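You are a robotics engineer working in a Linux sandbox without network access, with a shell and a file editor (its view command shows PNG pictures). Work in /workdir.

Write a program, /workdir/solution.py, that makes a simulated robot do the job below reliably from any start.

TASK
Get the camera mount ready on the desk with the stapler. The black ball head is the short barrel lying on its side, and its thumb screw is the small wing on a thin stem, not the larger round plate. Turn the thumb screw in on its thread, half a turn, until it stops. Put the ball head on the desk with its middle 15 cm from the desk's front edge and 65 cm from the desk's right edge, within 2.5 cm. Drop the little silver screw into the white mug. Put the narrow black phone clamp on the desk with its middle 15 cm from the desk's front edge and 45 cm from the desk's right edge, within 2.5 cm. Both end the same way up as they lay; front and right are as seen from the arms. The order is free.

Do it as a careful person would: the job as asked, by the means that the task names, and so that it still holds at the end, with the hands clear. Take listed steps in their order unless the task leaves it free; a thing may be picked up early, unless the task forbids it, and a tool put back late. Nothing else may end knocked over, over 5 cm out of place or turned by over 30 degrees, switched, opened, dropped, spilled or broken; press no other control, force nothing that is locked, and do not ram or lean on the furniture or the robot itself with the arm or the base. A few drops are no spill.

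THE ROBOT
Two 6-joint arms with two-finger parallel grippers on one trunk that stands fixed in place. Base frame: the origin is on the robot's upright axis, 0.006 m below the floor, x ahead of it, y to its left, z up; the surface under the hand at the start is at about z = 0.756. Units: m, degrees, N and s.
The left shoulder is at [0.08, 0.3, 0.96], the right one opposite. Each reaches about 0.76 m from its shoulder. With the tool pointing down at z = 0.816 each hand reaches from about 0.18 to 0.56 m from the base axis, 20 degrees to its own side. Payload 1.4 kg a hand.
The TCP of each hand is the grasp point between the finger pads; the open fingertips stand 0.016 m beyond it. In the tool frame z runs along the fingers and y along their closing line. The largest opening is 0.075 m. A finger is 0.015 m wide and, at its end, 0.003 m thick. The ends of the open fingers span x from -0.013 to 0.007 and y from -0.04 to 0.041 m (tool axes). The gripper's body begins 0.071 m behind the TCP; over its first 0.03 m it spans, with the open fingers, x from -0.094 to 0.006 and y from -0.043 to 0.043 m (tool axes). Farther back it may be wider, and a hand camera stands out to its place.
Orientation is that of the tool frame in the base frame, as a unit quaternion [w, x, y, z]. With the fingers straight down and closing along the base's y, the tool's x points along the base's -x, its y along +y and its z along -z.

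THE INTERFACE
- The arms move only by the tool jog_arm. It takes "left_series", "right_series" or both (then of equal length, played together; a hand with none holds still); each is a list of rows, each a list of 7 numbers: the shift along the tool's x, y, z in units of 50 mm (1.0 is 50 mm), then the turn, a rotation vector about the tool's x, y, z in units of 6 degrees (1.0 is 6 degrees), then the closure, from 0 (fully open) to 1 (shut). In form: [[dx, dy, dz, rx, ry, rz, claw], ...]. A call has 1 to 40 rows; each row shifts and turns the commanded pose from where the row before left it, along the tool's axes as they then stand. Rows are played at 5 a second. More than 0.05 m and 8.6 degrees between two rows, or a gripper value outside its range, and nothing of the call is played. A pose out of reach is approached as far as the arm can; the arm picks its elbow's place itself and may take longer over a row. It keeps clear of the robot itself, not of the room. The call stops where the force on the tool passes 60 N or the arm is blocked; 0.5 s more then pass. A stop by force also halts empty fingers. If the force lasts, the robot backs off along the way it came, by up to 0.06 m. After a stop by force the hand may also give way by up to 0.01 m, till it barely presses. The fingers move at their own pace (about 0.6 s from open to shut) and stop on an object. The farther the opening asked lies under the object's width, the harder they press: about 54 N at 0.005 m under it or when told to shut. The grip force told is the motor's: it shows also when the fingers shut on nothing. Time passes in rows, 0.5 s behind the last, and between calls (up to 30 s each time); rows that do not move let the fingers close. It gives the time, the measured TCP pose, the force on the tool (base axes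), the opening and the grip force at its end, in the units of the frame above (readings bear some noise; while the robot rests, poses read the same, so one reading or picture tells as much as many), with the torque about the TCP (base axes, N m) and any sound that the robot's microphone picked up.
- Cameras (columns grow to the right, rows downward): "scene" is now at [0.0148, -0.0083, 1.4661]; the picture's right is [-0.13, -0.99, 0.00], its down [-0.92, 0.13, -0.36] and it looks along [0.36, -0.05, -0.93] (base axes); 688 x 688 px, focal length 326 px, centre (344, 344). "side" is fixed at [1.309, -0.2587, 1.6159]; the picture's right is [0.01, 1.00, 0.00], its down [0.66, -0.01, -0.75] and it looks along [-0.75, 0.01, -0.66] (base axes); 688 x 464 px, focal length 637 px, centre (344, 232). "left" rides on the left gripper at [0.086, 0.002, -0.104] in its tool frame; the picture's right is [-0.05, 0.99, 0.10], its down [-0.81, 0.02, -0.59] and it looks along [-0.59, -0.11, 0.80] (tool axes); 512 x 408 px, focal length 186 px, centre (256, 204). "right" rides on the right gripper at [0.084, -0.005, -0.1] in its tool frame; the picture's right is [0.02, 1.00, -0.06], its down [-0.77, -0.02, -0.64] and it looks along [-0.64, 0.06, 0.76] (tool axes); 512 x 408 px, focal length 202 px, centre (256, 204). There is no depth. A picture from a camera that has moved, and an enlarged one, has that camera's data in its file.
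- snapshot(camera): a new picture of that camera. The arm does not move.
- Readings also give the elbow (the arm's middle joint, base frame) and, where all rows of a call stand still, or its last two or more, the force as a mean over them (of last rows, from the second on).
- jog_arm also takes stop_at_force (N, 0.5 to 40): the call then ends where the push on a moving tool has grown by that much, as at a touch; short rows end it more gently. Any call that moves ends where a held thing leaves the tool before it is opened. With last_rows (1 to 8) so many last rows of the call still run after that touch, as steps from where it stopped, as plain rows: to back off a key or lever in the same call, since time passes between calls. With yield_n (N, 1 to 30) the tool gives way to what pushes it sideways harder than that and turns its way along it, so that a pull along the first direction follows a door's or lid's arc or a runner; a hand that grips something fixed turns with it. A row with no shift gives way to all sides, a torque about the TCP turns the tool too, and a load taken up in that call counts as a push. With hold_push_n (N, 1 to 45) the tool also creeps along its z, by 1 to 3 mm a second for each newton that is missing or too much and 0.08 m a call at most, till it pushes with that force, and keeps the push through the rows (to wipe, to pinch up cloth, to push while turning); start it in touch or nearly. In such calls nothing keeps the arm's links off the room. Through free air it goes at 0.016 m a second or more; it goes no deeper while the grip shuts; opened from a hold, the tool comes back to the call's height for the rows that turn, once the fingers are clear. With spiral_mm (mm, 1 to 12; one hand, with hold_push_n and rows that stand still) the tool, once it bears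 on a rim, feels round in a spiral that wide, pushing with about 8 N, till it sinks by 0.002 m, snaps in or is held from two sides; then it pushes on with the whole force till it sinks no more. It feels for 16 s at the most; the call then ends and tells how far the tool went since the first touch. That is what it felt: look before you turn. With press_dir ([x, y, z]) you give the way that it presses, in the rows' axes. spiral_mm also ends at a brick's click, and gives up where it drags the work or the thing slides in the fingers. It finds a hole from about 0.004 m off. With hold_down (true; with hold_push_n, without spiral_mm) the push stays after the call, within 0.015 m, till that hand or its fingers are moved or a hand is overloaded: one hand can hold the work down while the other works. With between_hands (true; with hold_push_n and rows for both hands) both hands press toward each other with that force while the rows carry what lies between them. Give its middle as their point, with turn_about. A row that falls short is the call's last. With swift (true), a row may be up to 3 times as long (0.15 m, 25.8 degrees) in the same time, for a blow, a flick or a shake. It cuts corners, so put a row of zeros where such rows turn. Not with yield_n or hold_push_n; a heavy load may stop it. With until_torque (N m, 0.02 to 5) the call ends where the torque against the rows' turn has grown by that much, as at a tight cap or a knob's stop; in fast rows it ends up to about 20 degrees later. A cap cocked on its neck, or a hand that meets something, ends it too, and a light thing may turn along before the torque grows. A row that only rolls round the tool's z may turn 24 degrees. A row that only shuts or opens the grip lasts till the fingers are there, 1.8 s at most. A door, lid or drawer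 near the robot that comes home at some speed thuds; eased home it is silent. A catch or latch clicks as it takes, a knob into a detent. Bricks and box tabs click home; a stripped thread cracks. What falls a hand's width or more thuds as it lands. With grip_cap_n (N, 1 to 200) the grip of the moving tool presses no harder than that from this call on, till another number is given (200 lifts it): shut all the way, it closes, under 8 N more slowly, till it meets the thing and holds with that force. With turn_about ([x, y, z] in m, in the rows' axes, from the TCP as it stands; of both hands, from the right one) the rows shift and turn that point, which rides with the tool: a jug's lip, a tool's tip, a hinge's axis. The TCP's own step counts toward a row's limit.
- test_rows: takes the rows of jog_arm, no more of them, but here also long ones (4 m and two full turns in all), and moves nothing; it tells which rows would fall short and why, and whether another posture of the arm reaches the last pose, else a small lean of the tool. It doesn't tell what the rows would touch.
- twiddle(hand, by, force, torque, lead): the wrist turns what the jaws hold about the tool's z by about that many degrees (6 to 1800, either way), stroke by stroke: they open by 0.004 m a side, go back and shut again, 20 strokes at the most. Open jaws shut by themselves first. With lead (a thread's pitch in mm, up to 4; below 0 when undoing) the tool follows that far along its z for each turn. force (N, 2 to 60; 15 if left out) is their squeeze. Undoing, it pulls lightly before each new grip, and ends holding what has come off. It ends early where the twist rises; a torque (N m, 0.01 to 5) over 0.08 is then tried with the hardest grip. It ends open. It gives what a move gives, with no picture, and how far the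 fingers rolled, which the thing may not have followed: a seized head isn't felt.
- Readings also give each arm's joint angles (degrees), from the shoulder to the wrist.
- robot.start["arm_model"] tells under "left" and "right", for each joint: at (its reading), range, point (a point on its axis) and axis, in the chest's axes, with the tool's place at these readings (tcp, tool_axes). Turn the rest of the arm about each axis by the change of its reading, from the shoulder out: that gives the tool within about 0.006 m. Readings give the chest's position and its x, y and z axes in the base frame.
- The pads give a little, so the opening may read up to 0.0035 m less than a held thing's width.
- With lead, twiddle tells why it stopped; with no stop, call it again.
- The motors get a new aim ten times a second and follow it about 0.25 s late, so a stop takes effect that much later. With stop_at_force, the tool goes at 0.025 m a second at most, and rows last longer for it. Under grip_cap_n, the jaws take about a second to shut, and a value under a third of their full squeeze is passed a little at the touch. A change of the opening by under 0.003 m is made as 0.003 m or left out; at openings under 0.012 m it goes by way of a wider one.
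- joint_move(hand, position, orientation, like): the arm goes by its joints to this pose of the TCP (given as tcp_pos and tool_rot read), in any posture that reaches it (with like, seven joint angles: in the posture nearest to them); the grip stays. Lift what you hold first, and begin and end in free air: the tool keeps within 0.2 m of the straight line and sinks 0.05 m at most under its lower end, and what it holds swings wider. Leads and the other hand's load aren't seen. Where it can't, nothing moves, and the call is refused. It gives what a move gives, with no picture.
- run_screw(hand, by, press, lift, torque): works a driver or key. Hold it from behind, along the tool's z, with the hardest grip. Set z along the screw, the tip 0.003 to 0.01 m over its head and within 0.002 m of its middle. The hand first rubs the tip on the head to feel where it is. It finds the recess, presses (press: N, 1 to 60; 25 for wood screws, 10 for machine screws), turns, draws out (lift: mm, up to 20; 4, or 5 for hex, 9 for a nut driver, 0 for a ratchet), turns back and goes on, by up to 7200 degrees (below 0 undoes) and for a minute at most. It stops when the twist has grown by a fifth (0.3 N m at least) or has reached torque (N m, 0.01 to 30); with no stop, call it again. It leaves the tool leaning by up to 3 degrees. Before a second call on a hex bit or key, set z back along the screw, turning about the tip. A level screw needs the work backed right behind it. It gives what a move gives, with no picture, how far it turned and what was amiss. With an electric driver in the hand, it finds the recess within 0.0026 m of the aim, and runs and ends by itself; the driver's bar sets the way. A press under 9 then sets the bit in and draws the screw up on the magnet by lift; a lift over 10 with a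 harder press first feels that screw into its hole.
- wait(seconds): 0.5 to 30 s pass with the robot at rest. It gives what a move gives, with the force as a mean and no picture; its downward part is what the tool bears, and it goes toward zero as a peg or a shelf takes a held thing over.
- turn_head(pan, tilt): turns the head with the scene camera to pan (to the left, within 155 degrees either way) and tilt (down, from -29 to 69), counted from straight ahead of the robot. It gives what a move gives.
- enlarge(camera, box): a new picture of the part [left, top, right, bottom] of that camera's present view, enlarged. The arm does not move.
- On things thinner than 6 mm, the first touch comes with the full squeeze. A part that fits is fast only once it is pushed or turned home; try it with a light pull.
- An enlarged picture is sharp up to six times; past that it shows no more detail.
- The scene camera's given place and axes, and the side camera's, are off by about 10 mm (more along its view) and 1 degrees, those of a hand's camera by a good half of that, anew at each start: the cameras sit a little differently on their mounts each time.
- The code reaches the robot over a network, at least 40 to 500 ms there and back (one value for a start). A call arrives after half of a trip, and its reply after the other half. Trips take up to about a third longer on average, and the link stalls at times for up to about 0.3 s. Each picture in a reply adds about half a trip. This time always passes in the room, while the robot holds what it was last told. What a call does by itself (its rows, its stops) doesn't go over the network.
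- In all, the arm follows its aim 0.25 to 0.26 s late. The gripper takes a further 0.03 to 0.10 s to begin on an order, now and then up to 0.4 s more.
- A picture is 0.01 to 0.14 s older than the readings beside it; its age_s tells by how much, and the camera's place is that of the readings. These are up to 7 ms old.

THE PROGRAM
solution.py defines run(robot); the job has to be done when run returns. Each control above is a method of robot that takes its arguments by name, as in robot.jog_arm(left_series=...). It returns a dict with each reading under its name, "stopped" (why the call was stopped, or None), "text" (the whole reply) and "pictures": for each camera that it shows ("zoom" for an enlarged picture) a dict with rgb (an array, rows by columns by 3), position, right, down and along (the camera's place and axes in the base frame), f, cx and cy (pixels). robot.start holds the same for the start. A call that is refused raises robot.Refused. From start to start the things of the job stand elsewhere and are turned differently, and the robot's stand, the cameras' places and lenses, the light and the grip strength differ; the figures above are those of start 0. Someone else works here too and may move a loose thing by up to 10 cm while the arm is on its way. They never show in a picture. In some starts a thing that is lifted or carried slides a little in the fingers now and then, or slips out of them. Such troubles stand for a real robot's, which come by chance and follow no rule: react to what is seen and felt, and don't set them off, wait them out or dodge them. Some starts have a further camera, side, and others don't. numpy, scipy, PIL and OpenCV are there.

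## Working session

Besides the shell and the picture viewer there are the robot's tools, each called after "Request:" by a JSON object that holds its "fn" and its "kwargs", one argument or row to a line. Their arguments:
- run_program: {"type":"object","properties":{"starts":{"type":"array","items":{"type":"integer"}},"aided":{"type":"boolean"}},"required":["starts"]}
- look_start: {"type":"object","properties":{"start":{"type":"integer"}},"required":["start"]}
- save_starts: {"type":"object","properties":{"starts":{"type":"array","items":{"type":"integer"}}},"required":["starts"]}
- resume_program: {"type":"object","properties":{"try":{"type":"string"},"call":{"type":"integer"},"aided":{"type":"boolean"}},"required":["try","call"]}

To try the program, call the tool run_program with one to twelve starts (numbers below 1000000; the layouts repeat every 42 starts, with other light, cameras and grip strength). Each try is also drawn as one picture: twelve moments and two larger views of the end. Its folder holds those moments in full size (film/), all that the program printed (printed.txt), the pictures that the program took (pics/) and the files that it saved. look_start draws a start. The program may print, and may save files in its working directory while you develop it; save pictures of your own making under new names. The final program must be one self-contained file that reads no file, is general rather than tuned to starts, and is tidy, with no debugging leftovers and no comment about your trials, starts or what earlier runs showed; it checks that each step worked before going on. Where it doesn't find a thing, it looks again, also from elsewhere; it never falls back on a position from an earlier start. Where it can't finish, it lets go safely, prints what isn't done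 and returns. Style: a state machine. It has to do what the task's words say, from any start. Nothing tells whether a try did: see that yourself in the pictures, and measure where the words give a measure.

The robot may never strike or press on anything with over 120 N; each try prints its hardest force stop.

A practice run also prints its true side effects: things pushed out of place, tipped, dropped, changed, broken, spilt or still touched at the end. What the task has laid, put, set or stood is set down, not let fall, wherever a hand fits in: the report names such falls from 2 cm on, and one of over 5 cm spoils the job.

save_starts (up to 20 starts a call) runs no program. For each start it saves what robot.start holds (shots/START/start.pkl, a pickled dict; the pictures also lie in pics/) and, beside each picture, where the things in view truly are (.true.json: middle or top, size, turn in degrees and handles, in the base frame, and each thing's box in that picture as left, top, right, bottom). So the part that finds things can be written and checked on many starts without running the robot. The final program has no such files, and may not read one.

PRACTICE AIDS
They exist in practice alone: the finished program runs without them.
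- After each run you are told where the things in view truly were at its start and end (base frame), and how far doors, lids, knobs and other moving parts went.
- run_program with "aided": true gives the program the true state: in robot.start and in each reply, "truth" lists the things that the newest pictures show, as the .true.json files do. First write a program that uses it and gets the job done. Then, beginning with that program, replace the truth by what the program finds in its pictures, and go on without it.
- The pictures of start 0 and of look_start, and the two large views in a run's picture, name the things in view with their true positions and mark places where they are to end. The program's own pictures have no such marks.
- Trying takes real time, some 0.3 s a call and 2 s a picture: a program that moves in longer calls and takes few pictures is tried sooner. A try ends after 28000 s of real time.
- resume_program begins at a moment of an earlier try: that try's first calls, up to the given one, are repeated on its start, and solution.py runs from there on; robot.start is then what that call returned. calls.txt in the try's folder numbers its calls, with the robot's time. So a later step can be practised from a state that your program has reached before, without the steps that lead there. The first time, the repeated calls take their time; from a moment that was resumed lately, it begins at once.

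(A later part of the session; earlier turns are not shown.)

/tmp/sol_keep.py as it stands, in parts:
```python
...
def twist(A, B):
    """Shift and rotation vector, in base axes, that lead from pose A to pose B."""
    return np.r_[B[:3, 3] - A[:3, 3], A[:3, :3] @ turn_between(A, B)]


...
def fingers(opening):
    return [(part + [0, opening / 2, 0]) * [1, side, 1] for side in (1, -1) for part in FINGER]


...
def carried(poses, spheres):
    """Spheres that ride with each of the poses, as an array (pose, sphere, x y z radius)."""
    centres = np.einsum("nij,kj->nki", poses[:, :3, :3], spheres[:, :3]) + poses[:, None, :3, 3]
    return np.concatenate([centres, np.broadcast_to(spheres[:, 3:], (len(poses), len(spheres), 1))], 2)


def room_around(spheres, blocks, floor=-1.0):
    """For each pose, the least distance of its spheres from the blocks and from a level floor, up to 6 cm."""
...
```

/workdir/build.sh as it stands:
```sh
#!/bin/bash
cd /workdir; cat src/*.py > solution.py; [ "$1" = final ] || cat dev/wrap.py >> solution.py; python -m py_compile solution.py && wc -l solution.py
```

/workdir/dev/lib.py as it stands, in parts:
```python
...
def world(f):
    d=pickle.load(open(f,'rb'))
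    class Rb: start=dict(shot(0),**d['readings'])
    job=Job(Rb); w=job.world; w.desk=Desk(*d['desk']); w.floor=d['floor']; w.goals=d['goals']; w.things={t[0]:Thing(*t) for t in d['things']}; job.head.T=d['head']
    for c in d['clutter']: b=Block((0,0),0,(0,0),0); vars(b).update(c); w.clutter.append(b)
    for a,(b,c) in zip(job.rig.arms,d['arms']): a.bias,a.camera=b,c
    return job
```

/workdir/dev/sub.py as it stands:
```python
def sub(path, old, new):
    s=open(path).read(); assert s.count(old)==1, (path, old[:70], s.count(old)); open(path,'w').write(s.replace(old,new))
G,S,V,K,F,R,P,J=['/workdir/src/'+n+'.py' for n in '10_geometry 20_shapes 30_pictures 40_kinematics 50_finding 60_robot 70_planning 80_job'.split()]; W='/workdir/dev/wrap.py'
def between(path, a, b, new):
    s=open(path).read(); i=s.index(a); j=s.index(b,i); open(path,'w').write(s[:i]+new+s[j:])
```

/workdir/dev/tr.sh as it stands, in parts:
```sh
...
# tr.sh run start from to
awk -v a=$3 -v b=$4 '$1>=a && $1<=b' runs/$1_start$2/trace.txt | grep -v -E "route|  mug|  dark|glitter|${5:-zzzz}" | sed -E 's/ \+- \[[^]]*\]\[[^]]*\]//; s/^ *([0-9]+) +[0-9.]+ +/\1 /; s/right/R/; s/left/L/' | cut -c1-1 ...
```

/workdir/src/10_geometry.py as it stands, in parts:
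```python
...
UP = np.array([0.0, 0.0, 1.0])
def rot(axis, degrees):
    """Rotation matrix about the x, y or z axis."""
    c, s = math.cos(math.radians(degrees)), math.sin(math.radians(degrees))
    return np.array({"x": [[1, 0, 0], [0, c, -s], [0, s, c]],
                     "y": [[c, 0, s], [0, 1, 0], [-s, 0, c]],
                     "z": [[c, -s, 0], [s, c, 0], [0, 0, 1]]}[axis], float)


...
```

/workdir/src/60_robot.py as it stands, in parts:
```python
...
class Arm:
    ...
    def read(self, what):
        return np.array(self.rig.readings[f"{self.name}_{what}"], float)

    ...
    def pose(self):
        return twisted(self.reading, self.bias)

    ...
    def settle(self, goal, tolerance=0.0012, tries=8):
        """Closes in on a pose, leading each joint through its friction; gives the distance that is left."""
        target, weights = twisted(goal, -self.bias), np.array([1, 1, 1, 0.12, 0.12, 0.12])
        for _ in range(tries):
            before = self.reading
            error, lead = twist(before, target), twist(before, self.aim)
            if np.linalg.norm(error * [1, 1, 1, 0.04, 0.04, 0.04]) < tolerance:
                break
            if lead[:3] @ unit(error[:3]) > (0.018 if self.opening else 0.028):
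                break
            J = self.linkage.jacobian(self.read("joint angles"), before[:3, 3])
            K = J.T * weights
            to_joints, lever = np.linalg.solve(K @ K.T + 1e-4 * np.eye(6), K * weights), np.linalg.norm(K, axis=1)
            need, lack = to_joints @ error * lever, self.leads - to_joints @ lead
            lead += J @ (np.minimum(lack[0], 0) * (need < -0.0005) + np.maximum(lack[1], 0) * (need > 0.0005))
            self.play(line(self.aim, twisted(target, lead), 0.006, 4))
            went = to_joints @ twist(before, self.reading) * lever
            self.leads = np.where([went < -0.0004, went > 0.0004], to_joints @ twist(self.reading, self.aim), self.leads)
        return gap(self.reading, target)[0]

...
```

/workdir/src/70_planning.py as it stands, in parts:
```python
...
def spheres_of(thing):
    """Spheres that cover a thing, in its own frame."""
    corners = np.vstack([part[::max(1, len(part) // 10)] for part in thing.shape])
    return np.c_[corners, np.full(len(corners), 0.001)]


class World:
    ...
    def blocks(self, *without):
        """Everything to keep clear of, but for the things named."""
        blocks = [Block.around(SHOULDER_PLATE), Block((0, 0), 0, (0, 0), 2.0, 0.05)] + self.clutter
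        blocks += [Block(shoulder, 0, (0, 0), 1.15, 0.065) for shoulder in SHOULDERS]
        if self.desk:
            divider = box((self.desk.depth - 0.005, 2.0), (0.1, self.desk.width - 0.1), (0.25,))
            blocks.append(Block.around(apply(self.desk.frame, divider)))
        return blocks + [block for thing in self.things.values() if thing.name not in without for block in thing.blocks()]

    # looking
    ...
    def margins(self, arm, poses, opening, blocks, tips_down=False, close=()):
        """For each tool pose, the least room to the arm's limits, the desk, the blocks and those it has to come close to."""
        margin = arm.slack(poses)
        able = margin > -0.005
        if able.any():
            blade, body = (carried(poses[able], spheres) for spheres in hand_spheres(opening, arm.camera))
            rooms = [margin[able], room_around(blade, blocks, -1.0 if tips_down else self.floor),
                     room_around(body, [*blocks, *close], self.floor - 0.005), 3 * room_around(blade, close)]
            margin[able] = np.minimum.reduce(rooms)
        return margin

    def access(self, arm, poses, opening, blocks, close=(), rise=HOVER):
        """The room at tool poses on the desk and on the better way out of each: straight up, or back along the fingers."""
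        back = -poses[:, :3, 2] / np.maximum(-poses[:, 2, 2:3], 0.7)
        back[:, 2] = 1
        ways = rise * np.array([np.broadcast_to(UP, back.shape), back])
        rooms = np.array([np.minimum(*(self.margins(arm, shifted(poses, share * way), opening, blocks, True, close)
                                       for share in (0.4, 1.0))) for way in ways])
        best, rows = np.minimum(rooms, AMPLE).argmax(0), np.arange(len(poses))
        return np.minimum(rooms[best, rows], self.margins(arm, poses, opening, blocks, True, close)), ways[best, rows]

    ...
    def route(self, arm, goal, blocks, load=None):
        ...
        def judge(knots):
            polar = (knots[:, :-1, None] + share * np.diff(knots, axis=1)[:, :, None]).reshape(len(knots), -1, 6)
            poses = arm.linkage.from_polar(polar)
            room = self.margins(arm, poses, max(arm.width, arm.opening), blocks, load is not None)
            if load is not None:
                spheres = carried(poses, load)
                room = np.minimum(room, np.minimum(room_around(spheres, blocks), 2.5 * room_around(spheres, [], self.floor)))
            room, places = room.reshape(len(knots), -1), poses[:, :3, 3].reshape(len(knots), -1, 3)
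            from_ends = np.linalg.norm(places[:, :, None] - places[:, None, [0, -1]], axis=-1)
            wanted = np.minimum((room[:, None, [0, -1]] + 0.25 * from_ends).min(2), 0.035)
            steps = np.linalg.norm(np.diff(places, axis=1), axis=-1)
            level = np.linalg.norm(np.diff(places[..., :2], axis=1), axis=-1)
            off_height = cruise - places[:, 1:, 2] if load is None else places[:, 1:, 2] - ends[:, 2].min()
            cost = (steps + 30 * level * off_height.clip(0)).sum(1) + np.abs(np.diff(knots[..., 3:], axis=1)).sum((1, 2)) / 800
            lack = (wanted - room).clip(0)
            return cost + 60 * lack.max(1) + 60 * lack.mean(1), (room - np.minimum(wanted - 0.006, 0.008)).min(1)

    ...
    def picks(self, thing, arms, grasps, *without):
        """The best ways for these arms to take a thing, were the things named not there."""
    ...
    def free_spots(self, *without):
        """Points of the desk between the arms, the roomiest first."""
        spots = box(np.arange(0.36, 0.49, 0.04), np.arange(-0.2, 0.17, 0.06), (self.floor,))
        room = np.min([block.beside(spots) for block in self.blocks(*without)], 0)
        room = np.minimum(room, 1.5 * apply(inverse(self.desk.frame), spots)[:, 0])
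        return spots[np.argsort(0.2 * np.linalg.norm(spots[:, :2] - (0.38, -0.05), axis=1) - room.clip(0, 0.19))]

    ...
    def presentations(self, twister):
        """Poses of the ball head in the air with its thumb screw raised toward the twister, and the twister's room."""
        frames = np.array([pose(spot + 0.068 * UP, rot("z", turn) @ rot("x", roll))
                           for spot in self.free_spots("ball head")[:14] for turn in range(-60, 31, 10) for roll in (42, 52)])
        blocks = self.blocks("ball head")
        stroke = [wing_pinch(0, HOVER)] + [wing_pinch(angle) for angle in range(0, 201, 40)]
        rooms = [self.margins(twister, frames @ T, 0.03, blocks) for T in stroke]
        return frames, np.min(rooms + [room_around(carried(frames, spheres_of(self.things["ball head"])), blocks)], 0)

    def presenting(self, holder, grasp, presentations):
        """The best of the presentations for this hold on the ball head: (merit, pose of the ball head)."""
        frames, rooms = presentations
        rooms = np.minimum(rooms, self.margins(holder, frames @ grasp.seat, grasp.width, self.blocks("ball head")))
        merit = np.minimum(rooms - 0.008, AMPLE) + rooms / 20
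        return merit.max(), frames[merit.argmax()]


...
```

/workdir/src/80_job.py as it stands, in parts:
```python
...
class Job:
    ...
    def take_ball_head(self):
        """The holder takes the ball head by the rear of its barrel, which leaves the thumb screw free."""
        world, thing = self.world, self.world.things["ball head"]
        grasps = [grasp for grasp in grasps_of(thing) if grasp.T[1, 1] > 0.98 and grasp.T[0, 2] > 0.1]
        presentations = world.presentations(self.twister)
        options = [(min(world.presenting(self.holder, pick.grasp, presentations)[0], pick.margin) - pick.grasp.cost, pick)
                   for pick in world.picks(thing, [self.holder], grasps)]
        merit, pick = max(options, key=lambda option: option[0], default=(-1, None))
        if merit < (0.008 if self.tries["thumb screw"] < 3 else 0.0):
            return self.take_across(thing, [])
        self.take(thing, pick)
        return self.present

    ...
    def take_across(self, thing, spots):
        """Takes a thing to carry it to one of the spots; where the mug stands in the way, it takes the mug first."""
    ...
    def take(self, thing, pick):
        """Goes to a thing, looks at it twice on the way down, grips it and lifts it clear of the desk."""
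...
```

View /tmp/n.png

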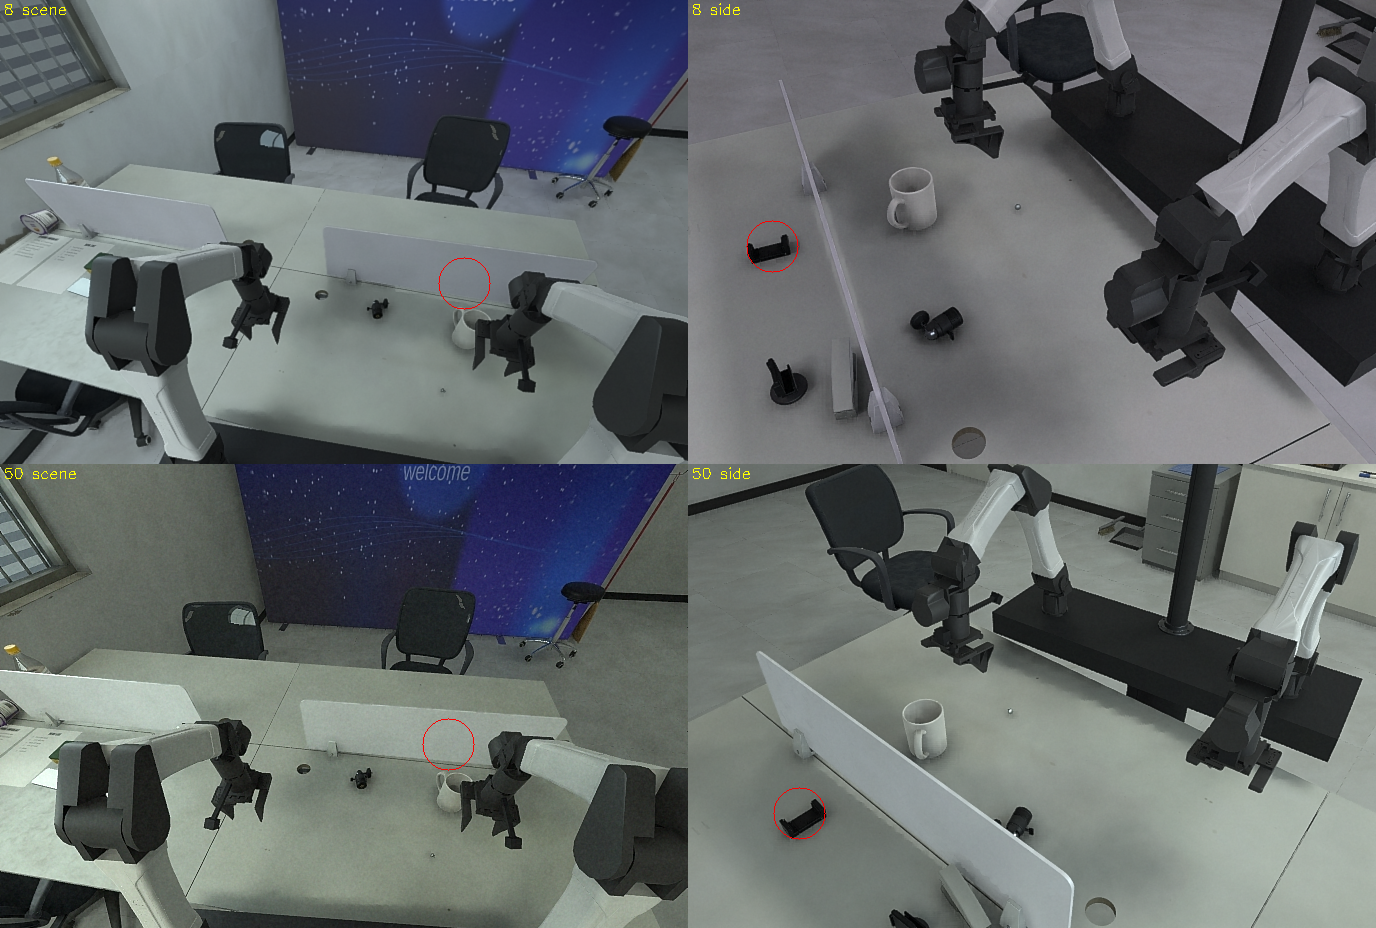

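```bash
cd /workdir && sed -n '1,/^def fit_outline/p' src/30_pictures.py; sed -n '/^def match_/,$p' src/30_pictures.py | grep -c . ; grep -n "^def \|^class " src/30_pictures.py; sed -n '40,$p' src/50_finding.py
```

```text
# --------------------------------------------------------------------------- pictures

def camera_pose(picture):
    axes = np.stack([picture[k] for k in ("right", "down", "along")], 1)
    return pose(picture["position"], Rotation.from_matrix(axes).as_matrix())


class View:
    """A grey picture with its pinhole camera; T takes camera axes to the base frame."""

    def __init__(self, grey, f, centre, T):
        self.grey, self.f, self.centre, self.T = grey, float(f), np.array(centre, float), T
        self.smooth = cv2.GaussianBlur(grey, (0, 0), 0.9)
        self.size = np.array(grey.shape[::-1])
        self.eye = T[:3, 3]
        self.hidden = np.zeros(grey.shape, bool)

    @classmethod
    def of(cls, picture, T):
        grey = np.asarray(picture["rgb"], np.float32).mean(2)
        return cls(grey, picture["f"], (picture["cx"] - 0.5, picture["cy"] - 0.5), T)

    def hide(self, parts, grow):
        self.hidden |= silhouette(self, parts, grow)
        return self

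    def only_near(self, point, radius):
        pixels = np.dstack(np.meshgrid(*map(np.arange, self.size)))
        self.hidden |= np.linalg.norm(self.on_plane(pixels, point[2]) - point, axis=2) > radius
        return self

    def from_above(self, frame, xs, ys, pixel):
        """The picture redrawn as a plan of a rectangle in a level frame, x upward and y to the left."""
        x, y, height = apply(inverse(frame), self.eye)
        T = pose(self.eye, frame[:3, :3] @ np.array([[0, -1, 0], [-1, 0, 0], [0, 0, -1]]))
        u, v = np.meshgrid(np.arange(xs[1], xs[0], -pixel), np.arange(ys[1], ys[0], -pixel), indexing="ij")
        source = self.project(apply(frame, np.stack([u, v, 0 * u], -1))).astype(np.float32)
        shrink = pixel * self.f / np.linalg.norm([x - np.mean(xs), y - np.mean(ys), height])
        grey = cv2.GaussianBlur(self.grey, (0, 0), max(0.3, 0.4 * shrink))
        plan = View(cv2.remap(grey, source, None, cv2.INTER_LINEAR, borderMode=cv2.BORDER_REPLICATE),
                    height / pixel, ((ys[1] - y) / pixel, (xs[1] - x) / pixel), T)
        plan.hidden = cv2.remap(self.hidden.astype(np.uint8), source, None, cv2.INTER_NEAREST, borderValue=1) > 0
        return plan

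    def ridges(self, width):
        """The same view, showing only how much light lines of up to this many pixels stand out."""
        view = View(cv2.morphologyEx(self.smooth, cv2.MORPH_TOPHAT, disc(width)), self.f, self.centre, self.T)
        view.hidden = self.hidden
        return view

    def pixels_per_metre(self, point):
        return self.f / max(float(self.depth(point)), 0.02)

    def depth(self, points):
        return (np.asarray(points, float) - self.eye) @ self.T[:3, 2]

    def project(self, points):
        p = (np.asarray(points, float) - self.eye) @ self.T[:3, :3]
        return self.centre + self.f * p[..., :2] / np.maximum(p[..., 2:], 0.005)

    def rays(self, pixels):
        p = (np.asarray(pixels, float) - self.centre) / self.f
        return unit(np.concatenate([p, np.ones_like(p[..., :1])], -1) @ self.T[:3, :3].T)

    def on_plane(self, pixels, z):
        d = self.rays(pixels)
        return self.eye + d * (z - self.eye[2]) / np.minimum(d[..., 2:], -1e-3)

    def shows(self, pixels, margin=0):
        inside = np.all((pixels >= margin) & (pixels <= self.size - 1 - margin), -1)
        at = np.clip(np.round(pixels), 0, self.size - 1).astype(int)
        return inside & ~self.hidden[at[..., 1], at[..., 0]]


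def disc(width):
    return cv2.getStructuringElement(cv2.MORPH_ELLIPSE, (int(width) | 1,) * 2)


def sample(image, pixels):
    """Interpolated values of an image at an array of pixel places."""
    return ndimage.map_coordinates(image, [pixels[..., 1], pixels[..., 0]], order=1, mode="nearest")


def silhouette(view, parts, grow=0):
    """Mask of convex parts as the view would show them."""
    mask = np.zeros(view.grey.shape, np.uint8)
    for part in parts:
        corners = np.clip(view.project(part), -20000, 20000)
        cv2.fillConvexPoly(mask, cv2.convexHull(np.round(corners * 8).astype(np.int32)), 1, shift=3)
    if grow and mask.any():
        return cv2.distanceTransform(1 - mask, cv2.DIST_L2, 3) <= grow
    return mask > 0


def outline(corners, spacing):
    """Points on the common outline of convex parts, each as (corner, next corner, share), with outward normals."""
    hulls, first = [], 0
    for px in corners:
        i = cv2.convexHull(px.astype(np.float32), returnPoints=False)[:, 0]
        j = np.roll(i, -1)
        edge = px[j] - px[i]
        normal = unit(edge[:, ::-1] * [1, -1])
        normal *= np.sign(np.sum(normal * (px[i] - px[i].mean(0))))
        hulls.append((i + first, j + first, px[i], edge, normal))
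        first += len(px)
    found = []
    for k, (i, j, start, edge, normal) in enumerate(hulls):
        length = np.linalg.norm(edge, axis=1)
        ends = np.cumsum(length)
        along = np.arange(spacing / 2, ends[-1], max(spacing, ends[-1] / 600))
        e = np.searchsorted(ends, along)
        share = 1 - (ends[e] - along) / length[e]
        points = start[e] + share[:, None] * edge[e]
        free = np.ones(len(e), bool)
        for m, other in enumerate(hulls):
            if m != k:
                free &= (points @ other[4].T - np.sum(other[2] * other[4], 1)).max(1) > 1.0
        found.append((i[e][free], j[e][free], share[free], normal[e][free]))
    return [np.concatenate(column) for column in zip(*found)]


def match_outlines(view, shapes, reach, grain, polarity, contrast):
    """Slides each shape's outline over the picture, up to reach pixels; gives the best scores and their shifts."""
    blurred = cv2.GaussianBlur(view.grey, (0, 0), grain) * (2.5 * grain / contrast)
    slopes = np.stack(np.gradient(blurred)[::-1] + (view.hidden,), -1).astype(np.float32)
    slopes[[0, -1], :, 2] = slopes[:, [0, -1], 2] = 1
    across, down = (np.arange(-r, r + grain / 2, grain) for r in np.broadcast_to(reach, 2))
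    scores, shifts = [], []
    for parts in shapes:
        corners = [view.project(part) for part in parts]
        i, j, share, normals = outline(corners, 2.5 * grain)
        flat = np.vstack(corners)
        points = flat[i] + share[:, None] * (flat[j] - flat[i]) + 0.5
        found = slopes[np.clip(down[:, None, None] + points[:, 1], 0, view.size[1] - 1).astype(int),
                       np.clip(across[:, None] + points[:, 0], 0, view.size[0] - 1).astype(int)]
        slope = found[..., 0] * normals[:, 0] + found[..., 1] * normals[:, 1]
        askew = np.abs(found[..., 0] * normals[:, 1] - found[..., 1] * normals[:, 0])
        merit = np.tanh((slope * polarity if polarity else np.abs(slope)) - 0.5 * askew)
        score = np.where(found[..., 2] > 0, 0.2, merit).mean(2)
        row, column = np.unravel_index(score.argmax(), score.shape)
        scores.append(score[row, column])
        shifts.append((across[column], down[row]))
    return np.array(scores), np.array(shifts)


def find_edges(grey, points, normals, reach, polarity):
    """Offset along each normal to the nearest clear edge (dark inside for polarity 1, any for 0), and its strength."""
    steps = np.arange(-math.ceil(reach) - 2, math.ceil(reach) + 3.0)
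    profile = sample(grey, points[:, None] + steps[:, None] * normals[:, None])
    slope = profile[:, 2:] - profile[:, :-2]
    slope = slope * polarity if polarity else np.abs(slope)
    steps = steps[1:-1]
    peak = (slope[:, 1:-1] >= slope[:, :-2]) & (slope[:, 1:-1] >= slope[:, 2:])
    merit = peak * slope[:, 1:-1] * np.exp(-0.5 * (steps[1:-1] / reach) ** 2)
    best, rows = merit.argmax(1) + 1, np.arange(len(points))
    a, b, c = slope[rows, best - 1], slope[rows, best], slope[rows, best + 1]
    fine = np.clip(0.5 * (a - c) / np.minimum(a - 2 * b + c, -1e-6), -0.5, 0.5)
    return steps[best] + fine, np.where(merit.max(1) > 0, b, 0)


Fit = namedtuple("Fit", "values quality covariance")


def fit_outline(view, build, start, spread, reach, polarity=1, contrast=6.0, prior=None):
67
3:def camera_pose(picture):
8:class View:
75:def disc(width):
79:def sample(image, pixels):
84:def silhouette(view, parts, grow=0):
95:def outline(corners, spacing):
122:def match_outlines(view, shapes, reach, grain, polarity, contrast):
146:def find_edges(grey, points, normals, reach, polarity):
164:def fit_outline(view, build, start, spread, reach, polarity=1, contrast=6.0, prior=None):
    seams, row = seam_map(plan), round(beyond / pixel)
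    on_desks = np.s_[:row + round(0.5 / pixel)]
    along = ndimage.uniform_filter1d(seams[row - 3:row + 4].max(0), 30)
    right = step_profile(plan, 1, on_desks) + np.roll(along, 15) - np.roll(along, -15)
    left = masked_mean(seams[on_desks], ~plan.hidden[on_desks], 0)
    front = step_profile(plan, 0, np.s_[:, round(0.3 / pixel):round(1.8 / pixel)])
    scale = np.arange(0.9, 1.1, 0.001)[:, None]
    columns = np.arange(round((side + 0.25) / pixel), round(2 * side / pixel) - 20)
    widths, depths = (np.round(size * scale / pixel).astype(int) for size in (DESK_WIDTH, DESK_DEPTH))
    left = ndimage.maximum_filter1d(left, 3)[columns - widths]
    score = right[columns] + left + front[row + depths]
    k, m = np.unravel_index(score.argmax(), score.shape)
    if votes.max() < 15 or score[k, m] < 0.6:
        return None
    depth = depths[k, 0] * pixel
    return Desk(back @ pose((-depth, side - columns[m] * pixel, 0)), depth, widths[k, 0] * pixel)


class Thing:
    """A thing of the job as it lies on the desk; bend is the angle of the ball head's camera plate."""

    LIFT = {"ball head": BARREL_RADIUS, "screw": 0.0052, "clamp": 0.0, "mug": 0.0}

    def __init__(self, name, floor, x, y, turn, scale=1.0, bend=0.0):
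        self.name, self.floor, self.turn, self.scale, self.bend = name, floor, turn, scale, bend
        self.at = np.array([x, y, floor + scale * self.LIFT[name]])
        self.pose = pose(self.at, rot("z", turn))
        self.shape = self.swung(0)
        self.parts = moved(self.pose, self.shape)

    def swung(self, angle):
        """The shape, with the ball head's camera plate swung on by an angle."""
        rigid = {"screw": SCREW, "clamp": CLAMP, "mug": MUG}
        return [part * self.scale for part in rigid.get(self.name) or ball_head(self.bend + angle)]

    def put(self, at, turn):
        return Thing(self.name, self.floor, at[0], at[1], turn, self.scale, self.bend)

    def blocks(self):
        blocks = [Block.around(part) for part in self.parts]
        if self.name == "mug":
            blocks[0] = Block(self.at, 0, (0, 0), blocks[0].top, MUG_RADIUS * self.scale)
        return blocks


def dark_mask(view, width):
    """Where the picture is much darker than the top around it, for patches of up to this many pixels."""
    around = cv2.morphologyEx(view.smooth, cv2.MORPH_CLOSE, np.ones((int(width) | 1,) * 2, np.uint8))
    return (view.smooth < 0.55 * around) & ~view.hidden


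def fit_lying(view, guesses, reach, grain, polarity, contrast, spread):
    """Slides the guesses over the picture by up to reach (m) and refines the best; gives the thing and its quality."""
    first = guesses[0]
    per_metre = view.pixels_per_metre(first.at)
    grain = max(grain * per_metre, 0.8)
    scores, shifts = match_outlines(view, [g.parts for g in guesses], reach * per_metre, grain, polarity, contrast)
    found = []
    for k in np.argsort(-scores)[:4]:
        x, y, _ = view.on_plane(view.project(first.at) + shifts[k], first.at[2])
        start = [x, y, guesses[k].turn, first.scale, guesses[k].bend][:len(spread)]
        fit = fit_outline(view, lambda values: Thing(first.name, first.floor, *values).parts, start, spread,
                          2.5 * grain, polarity, contrast / 6)
        found.append((fit.quality + scores[k] / 2, Thing(first.name, first.floor, *fit.values), fit.quality))
    return max(found, key=lambda entry: entry[0])[1:]


def recognise_dark(view, name, at):
    """The ball head or the clamp near a point of the desk, and how well it explains the dark patch there."""
    turns, bends = (range(0, 360, 12), (0, 35, 70, 105)) if name == "ball head" else (range(0, 180, 8), (0,))
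    guesses = [Thing(name, at[2], at[0], at[1], turn, bend=bend) for turn in turns for bend in bends]
    spread = [0.01, 0.01, 15, 0.02, 30][:5 if name == "ball head" else 4]
    thing, quality = fit_lying(view, guesses, 0.04, 0.002, 1, 0.3 * np.median(view.grey), spread)
    per_metre = view.pixels_per_metre(at)
    dark, shape = dark_mask(view, 0.08 * per_metre), silhouette(view, thing.parts)
    near, shown = silhouette(view, thing.parts, 0.012 * per_metre), shape & ~view.hidden
    overlap = (dark & shown).sum() / (((dark & near) | shown).sum() + 0.03 * shape.sum() + 1)
    return thing, quality * overlap


def edge_directions(image):
    """Strength of the edges in an image, and their direction as the cosine and sine of twice its angle."""
    down, across = np.gradient(image)
    twice = 2 * np.arctan2(down, across)
    return np.hypot(down, across)[..., None], np.dstack([np.cos(twice), np.sin(twice)])


def match_glitter(view, shapes, reach):
    """Slides each shape of a shiny thing over the picture, up to reach pixels; gives the best scores and shifts.

    A shape scores where sharp edges follow its parts' outlines, with sharp detail inside it and none beside it.
    """
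    middle = np.vstack(shapes[0]).mean(0)
    shrink = view.pixels_per_metre(middle) / 2500
    half = int(reach / shrink) + 30
    to_source = np.c_[np.eye(2) * shrink, view.project(middle) - half * shrink]
    layers = (cv2.GaussianBlur(np.log(view.grey + 10), (0, 0), max(0.8, 0.8 * shrink)), np.float32(view.hidden))
    shade, hidden = (cv2.warpAffine(layer, to_source, (2 * half + 1,) * 2, borderMode=cv2.BORDER_REPLICATE,
                                    flags=cv2.INTER_CUBIC | cv2.WARP_INVERSE_MAP) for layer in layers)
    strength, direction = edge_directions(shade - cv2.GaussianBlur(shade, (0, 0), 2.0))
    strength = np.tanh(np.maximum(strength - 1.5 * np.median(strength), 0) / 0.012) * (hidden < 0.5)[..., None]
    detail = np.float32(np.dstack([strength, strength * direction]))
    stencil = View(np.zeros((61, 61), np.float32), view.f / shrink,
                   (view.centre - view.project(middle)) / shrink + 30, view.T)
    scores, shifts = [], []
    for parts in shapes:
        inside, beside = silhouette(stencil, parts), silhouette(stencil, parts, 7) & ~silhouette(stencil, parts, 2)
        drawing = np.float32(inside)
        drawing += 0.5 * silhouette(stencil, [min(parts, key=lambda part: np.linalg.norm(part.mean(0) - view.eye))])
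        weight, wanted = edge_directions(cv2.GaussianBlur(drawing, (0, 0), 1.2))
        pattern = np.dstack([0.5 * inside / inside.sum() - 0.5 * beside / beside.sum(), wanted * weight / weight.sum()])
        _, best, _, where = cv2.minMaxLoc(cv2.matchTemplate(detail, np.float32(pattern), cv2.TM_CCORR))
        scores.append(best)
        shifts.append((np.array(where) + 30 - half) * shrink)
    return np.array(scores), np.array(shifts)


def recognise_screw(view, at):
    """The little screw near a point of the desk, and how well its shape and its silver shade match there."""
    guesses = [Thing("screw", at[2], at[0], at[1], turn) for turn in range(0, 360, 10)]
    scores, shifts = match_glitter(view, [guess.parts for guess in guesses], 0.012 * view.pixels_per_metre(at))
    best = guesses[scores.argmax()]
    screw = best.put(view.on_plane(view.project(best.at) + shifts[scores.argmax()], best.at[2]), best.turn)
    black = np.mean(view.smooth[silhouette(view, screw.parts, 1)] < 0.35 * np.median(view.grey))
    return screw, scores.max() * (1 - black)


def mug_rim(floor, x, y, scale):
    return [MUG_RIM * scale + (x, y, floor)]


def spot_mug(plan, floor):
    """Where a plan shows the light ring of a mug's rim most clearly, and at what size."""
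    middle = plan.on_plane(plan.size / 2, floor + MUG_HEIGHT)
    scales = (0.9, 0.95, 1.0, 1.05, 1.1)
    rims = [mug_rim(floor, *middle[:2], scale) for scale in scales]
    scores, shifts = match_outlines(plan.ridges(7), rims, plan.size / 2, 1.3, -1, 0.04 * np.median(plan.grey))
    k = scores.argmax()
    centre = rims[k][0].mean(0)
    return Thing("mug", floor, *plan.on_plane(plan.project(centre) + shifts[k], centre[2])[:2], 0, scales[k])


def recognise_mug(view, guess):
    """The mug from its rim and its handle, and how much of the rim the picture shows."""
    per_metre = view.pixels_per_metre(guess.at + MUG_HEIGHT * UP)
    fit = fit_outline(view.ridges(0.006 * per_metre), lambda values: mug_rim(guess.floor, *values),
                      [*guess.at[:2], guess.scale], [0.01, 0.01, 0.06], 0.005 * per_metre, -1, 1.5)
    x, y, scale = fit.values
    ridges, turns = view.ridges(0.018 * per_metre), np.arange(0, 360, 4)
    rim = mug_rim(guess.floor, x, y, scale)
    light = np.where(silhouette(view, rim, 2), 0, np.sqrt(ridges.smooth.clip(0)))
    arcs = np.array([apply(pose((x, y, guess.floor), rot("z", turn)), MUG_HANDLE * scale) for turn in turns])
    evidence = ndimage.gaussian_filter1d(sample(light, view.project(arcs)).mean(1), 1, mode="wrap")
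    return Thing("mug", guess.floor, x, y, turns[evidence.argmax()], scale), fit.quality


def patches(plan, mask, floor, smallest):
    """The connected patches of a mask that cover at least this area, as points on the desk, largest first."""
    count, labels = cv2.connectedComponents(mask.astype(np.uint8))
    area = np.bincount(labels.ravel(), minlength=count) / plan.pixels_per_metre(floor * UP) ** 2
    return [plan.on_plane(np.argwhere(labels == k)[:, ::-1], floor)
            for k in np.argsort(-area) if k and area[k] >= smallest]


def spot_dark(plan, name, floor, count):
    """Points of the desk where a plan shows something like the ball head or the clamp, likeliest first."""
    dark = cv2.morphologyEx(dark_mask(plan, 41).astype(np.uint8), cv2.MORPH_CLOSE, disc(5))
    matches = [recognise_dark(plan, name, points.mean(0)) for points in patches(plan, dark, floor, 4e-4)[:5]]
    return [np.r_[thing.at[:2], floor] for thing, _ in sorted(matches, key=lambda match: -match[1])[:count]]


def until_sure(matches, sure):
    """The matches (thing, quality), up to the first that leaves no doubt."""
    for thing, quality in matches:
        yield thing, quality
        if quality > sure:
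            return


def roughness(plan):
    """Local contrast of a plan: low on the bare desk and in soft shadows, high at the edges of things."""
    shade = np.log(plan.grey + 10)
    fine = cv2.GaussianBlur(shade, (0, 0), 0.8) - cv2.GaussianBlur(shade, (0, 0), 3.0)
    return np.sqrt(cv2.GaussianBlur(fine * fine, (0, 0), 2.0))


def busy_patches(plan, across):
    """Mask of the places where something stands on the desk that is at least so many pixels across."""
    rough = roughness(plan)
    busy = (rough > max(0.022, 4 * np.median(rough[~plan.hidden]))) & ~plan.hidden
    solid = ndimage.binary_fill_holes(cv2.morphologyEx(busy.astype(np.uint8), cv2.MORPH_CLOSE, disc(9)))
    solid &= ~plan.hidden
    cores = cv2.erode(solid.astype(np.uint8), disc(across))
    return cv2.erode(ndimage.binary_dilation(cores, iterations=20, mask=solid).astype(np.uint8), disc(7))


def find_clutter(plan, floor):
    """Blocks around whatever else stands on the desk."""
    return [Block.around(points + CLUTTER_HEIGHT * UP) for points in patches(plan, busy_patches(plan, 17), floor, 4e-4)]


def spot_specks(plan, floor, count):
    """Points of the desk where something small stands out on all sides, clearest first."""
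    shade = cv2.GaussianBlur(np.log(plan.grey + 10), (0, 0), 0.7)
    bars = [np.ones((1, 13)), np.ones((13, 1)), np.eye(9), np.eye(9)[::-1]]
    stands_out = sum(np.min([cv2.morphologyEx(shade, way, bar.astype(np.uint8)) for bar in bars], 0)
                     for way in (cv2.MORPH_BLACKHAT, cv2.MORPH_TOPHAT))
    free = ~plan.hidden & (cv2.dilate(busy_patches(plan, 25), disc(5)) == 0)
    stands_out = cv2.GaussianBlur(stands_out * free, (0, 0), 2.0)
    clear = stands_out > 1.5 * np.median(stands_out[free]) + 0.01
    peaks = np.argwhere((stands_out == ndimage.maximum_filter(stands_out, 11)) & clear)
    peaks = peaks[np.argsort(-stands_out[tuple(peaks.T)])[:count]]
    return plan.on_plane(peaks[:, ::-1], floor + 0.004) - 0.004 * UP
```

```bash
cd /workdir && awk 'length>120{print FILENAME": "FNR": "length}' src/*.py
```

```text
src/60_robot.py: 177: 121
src/70_planning.py: 81: 122
src/70_planning.py: 144: 125
src/70_planning.py: 155: 123
src/70_planning.py: 183: 125
src/70_planning.py: 190: 127
src/70_planning.py: 292: 126
src/80_job.py: 145: 122
```

```bash
cd /workdir && cat > /tmp/e.py <<'EOF'
exec(open('/workdir/dev/sub.py').read())
sub(P,'spot + 0.068 * UP','spot + 0.066 * UP')
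sub(R,'''            went = to_joints @ twist(before, self.reading) * lever
            self.leads = np.where([went < -0.0004, went > 0.0004], to_joints @ twist(self.reading, self.aim), self.leads)
''','''            went, trail = to_joints @ twist(before, self.reading) * lever, to_joints @ twist(self.reading, self.aim)
            self.leads = np.where([went < -0.0004, went > 0.0004], trail, self.leads)
''')
sub(P,'''        return blocks + [block for thing in self.things.values() if thing.name not in without for block in thing.blocks()]
''','''        others = [thing for name, thing in self.things.items() if name not in without]
        return blocks + [block for thing in others for block in thing.blocks()]
''')
sub(P,'''"""For each tool pose, the least room to the arm's limits, the desk, the blocks and those it has to come close to."""''',
'''"""For each tool pose, the least room to the arm's limits, the desk, the blocks and those it may come near."""''')
sub(P,'''"""The room at tool poses on the desk and on the better way out of each: straight up, or back along the fingers."""''',
'''"""The room at tool poses on the desk and on the better way out of each: up, or back along the fingers."""''')
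sub(P,'''                room = np.minimum(room, np.minimum(room_around(spheres, blocks), 2.5 * room_around(spheres, [], self.floor)))
''','''                room = np.min([room, room_around(spheres, blocks), 2.5 * room_around(spheres, [], self.floor)], 0)
''')
sub(P,'''            cost = (steps + 30 * level * off_height.clip(0)).sum(1) + np.abs(np.diff(knots[..., 3:], axis=1)).sum((1, 2)) / 800
''','''            turning = np.abs(np.diff(knots[..., 3:], axis=1)).sum((1, 2))
            cost = (steps + 30 * level * off_height.clip(0)).sum(1) + turning / 800
''')
sub(P,'''        return frames, np.min(rooms + [room_around(carried(frames, spheres_of(self.things["ball head"])), blocks)], 0)
''','''        rooms.append(room_around(carried(frames, spheres_of(self.things["ball head"])), blocks))
        return frames, np.min(rooms, 0)
''')
sub(P,'''        frames = np.array([pose(spot + 0.066 * UP, rot("z", turn) @ rot("x", roll))
                           for spot in self.free_spots("ball head")[:14] for turn in range(-60, 31, 10) for roll in (42, 52)])
''','''        spots = self.free_spots("ball head")[:14] + 0.066 * UP
        frames = np.array([pose(spot, rot("z", turn) @ rot("x", roll))
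                           for spot in spots for turn in range(-60, 31, 10) for roll in (42, 52)])
''')
sub(J,'''        options = [(min(world.presenting(self.holder, pick.grasp, presentations)[0], pick.margin) - pick.grasp.cost, pick)
                   for pick in world.picks(thing, [self.holder], grasps)]
        merit, pick = max(options, key=lambda option: option[0], default=(-1, None))
        if merit < (0.008 if self.tries["thumb screw"] < 3 else 0.0):
            return self.take_across(thing, [])
        self.take(thing, pick)
''','''
        def merit(pick):
            return min(world.presenting(self.holder, pick.grasp, presentations)[0], pick.margin) - pick.grasp.cost

        best = max(world.picks(thing, [self.holder], grasps), key=merit, default=None)
        if best is None or merit(best) < (0.008 if self.tries["thumb screw"] < 3 else 0.0):
            return self.take_across(thing, [])
        self.take(thing, best)
''')
EOF
python /tmp/e.py; awk 'length>120{print FILENAME": "FNR": "length}' src/*.py; ./build.sh; cat > dev/sum.sh <<'EOF'
#!/bin/bash
# sum.sh run : one line a start from the aided traces
for d in runs/$1_start*; do python - $d <<'PY'
import sys,re
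d=sys.argv[1]; L=open(d+'/trace.txt').read().split('\n')
sc=[l for l in L if '~ furniture screw' in l]; tr=[re.sub(r'\s+',' ',l.split('TROUBLE')[0]).split()[0]+l.split('TROUBLE')[1][:45] for l in L if 'TROUBLE' in l]
print(d.split('start')[1], sc[-1].split('screw')[1] if sc else None, '| takes', sum(' take ' in l and 'margin' in l for l in L), '| min margin', min(int(l.split('margin ')[1].split()[0]) for l in L if 'margin ' in l), '|', '; '.join(tr))
PY
done
EOF
chmod +x dev/sum.sh
```

```text
1916 solution.py
```

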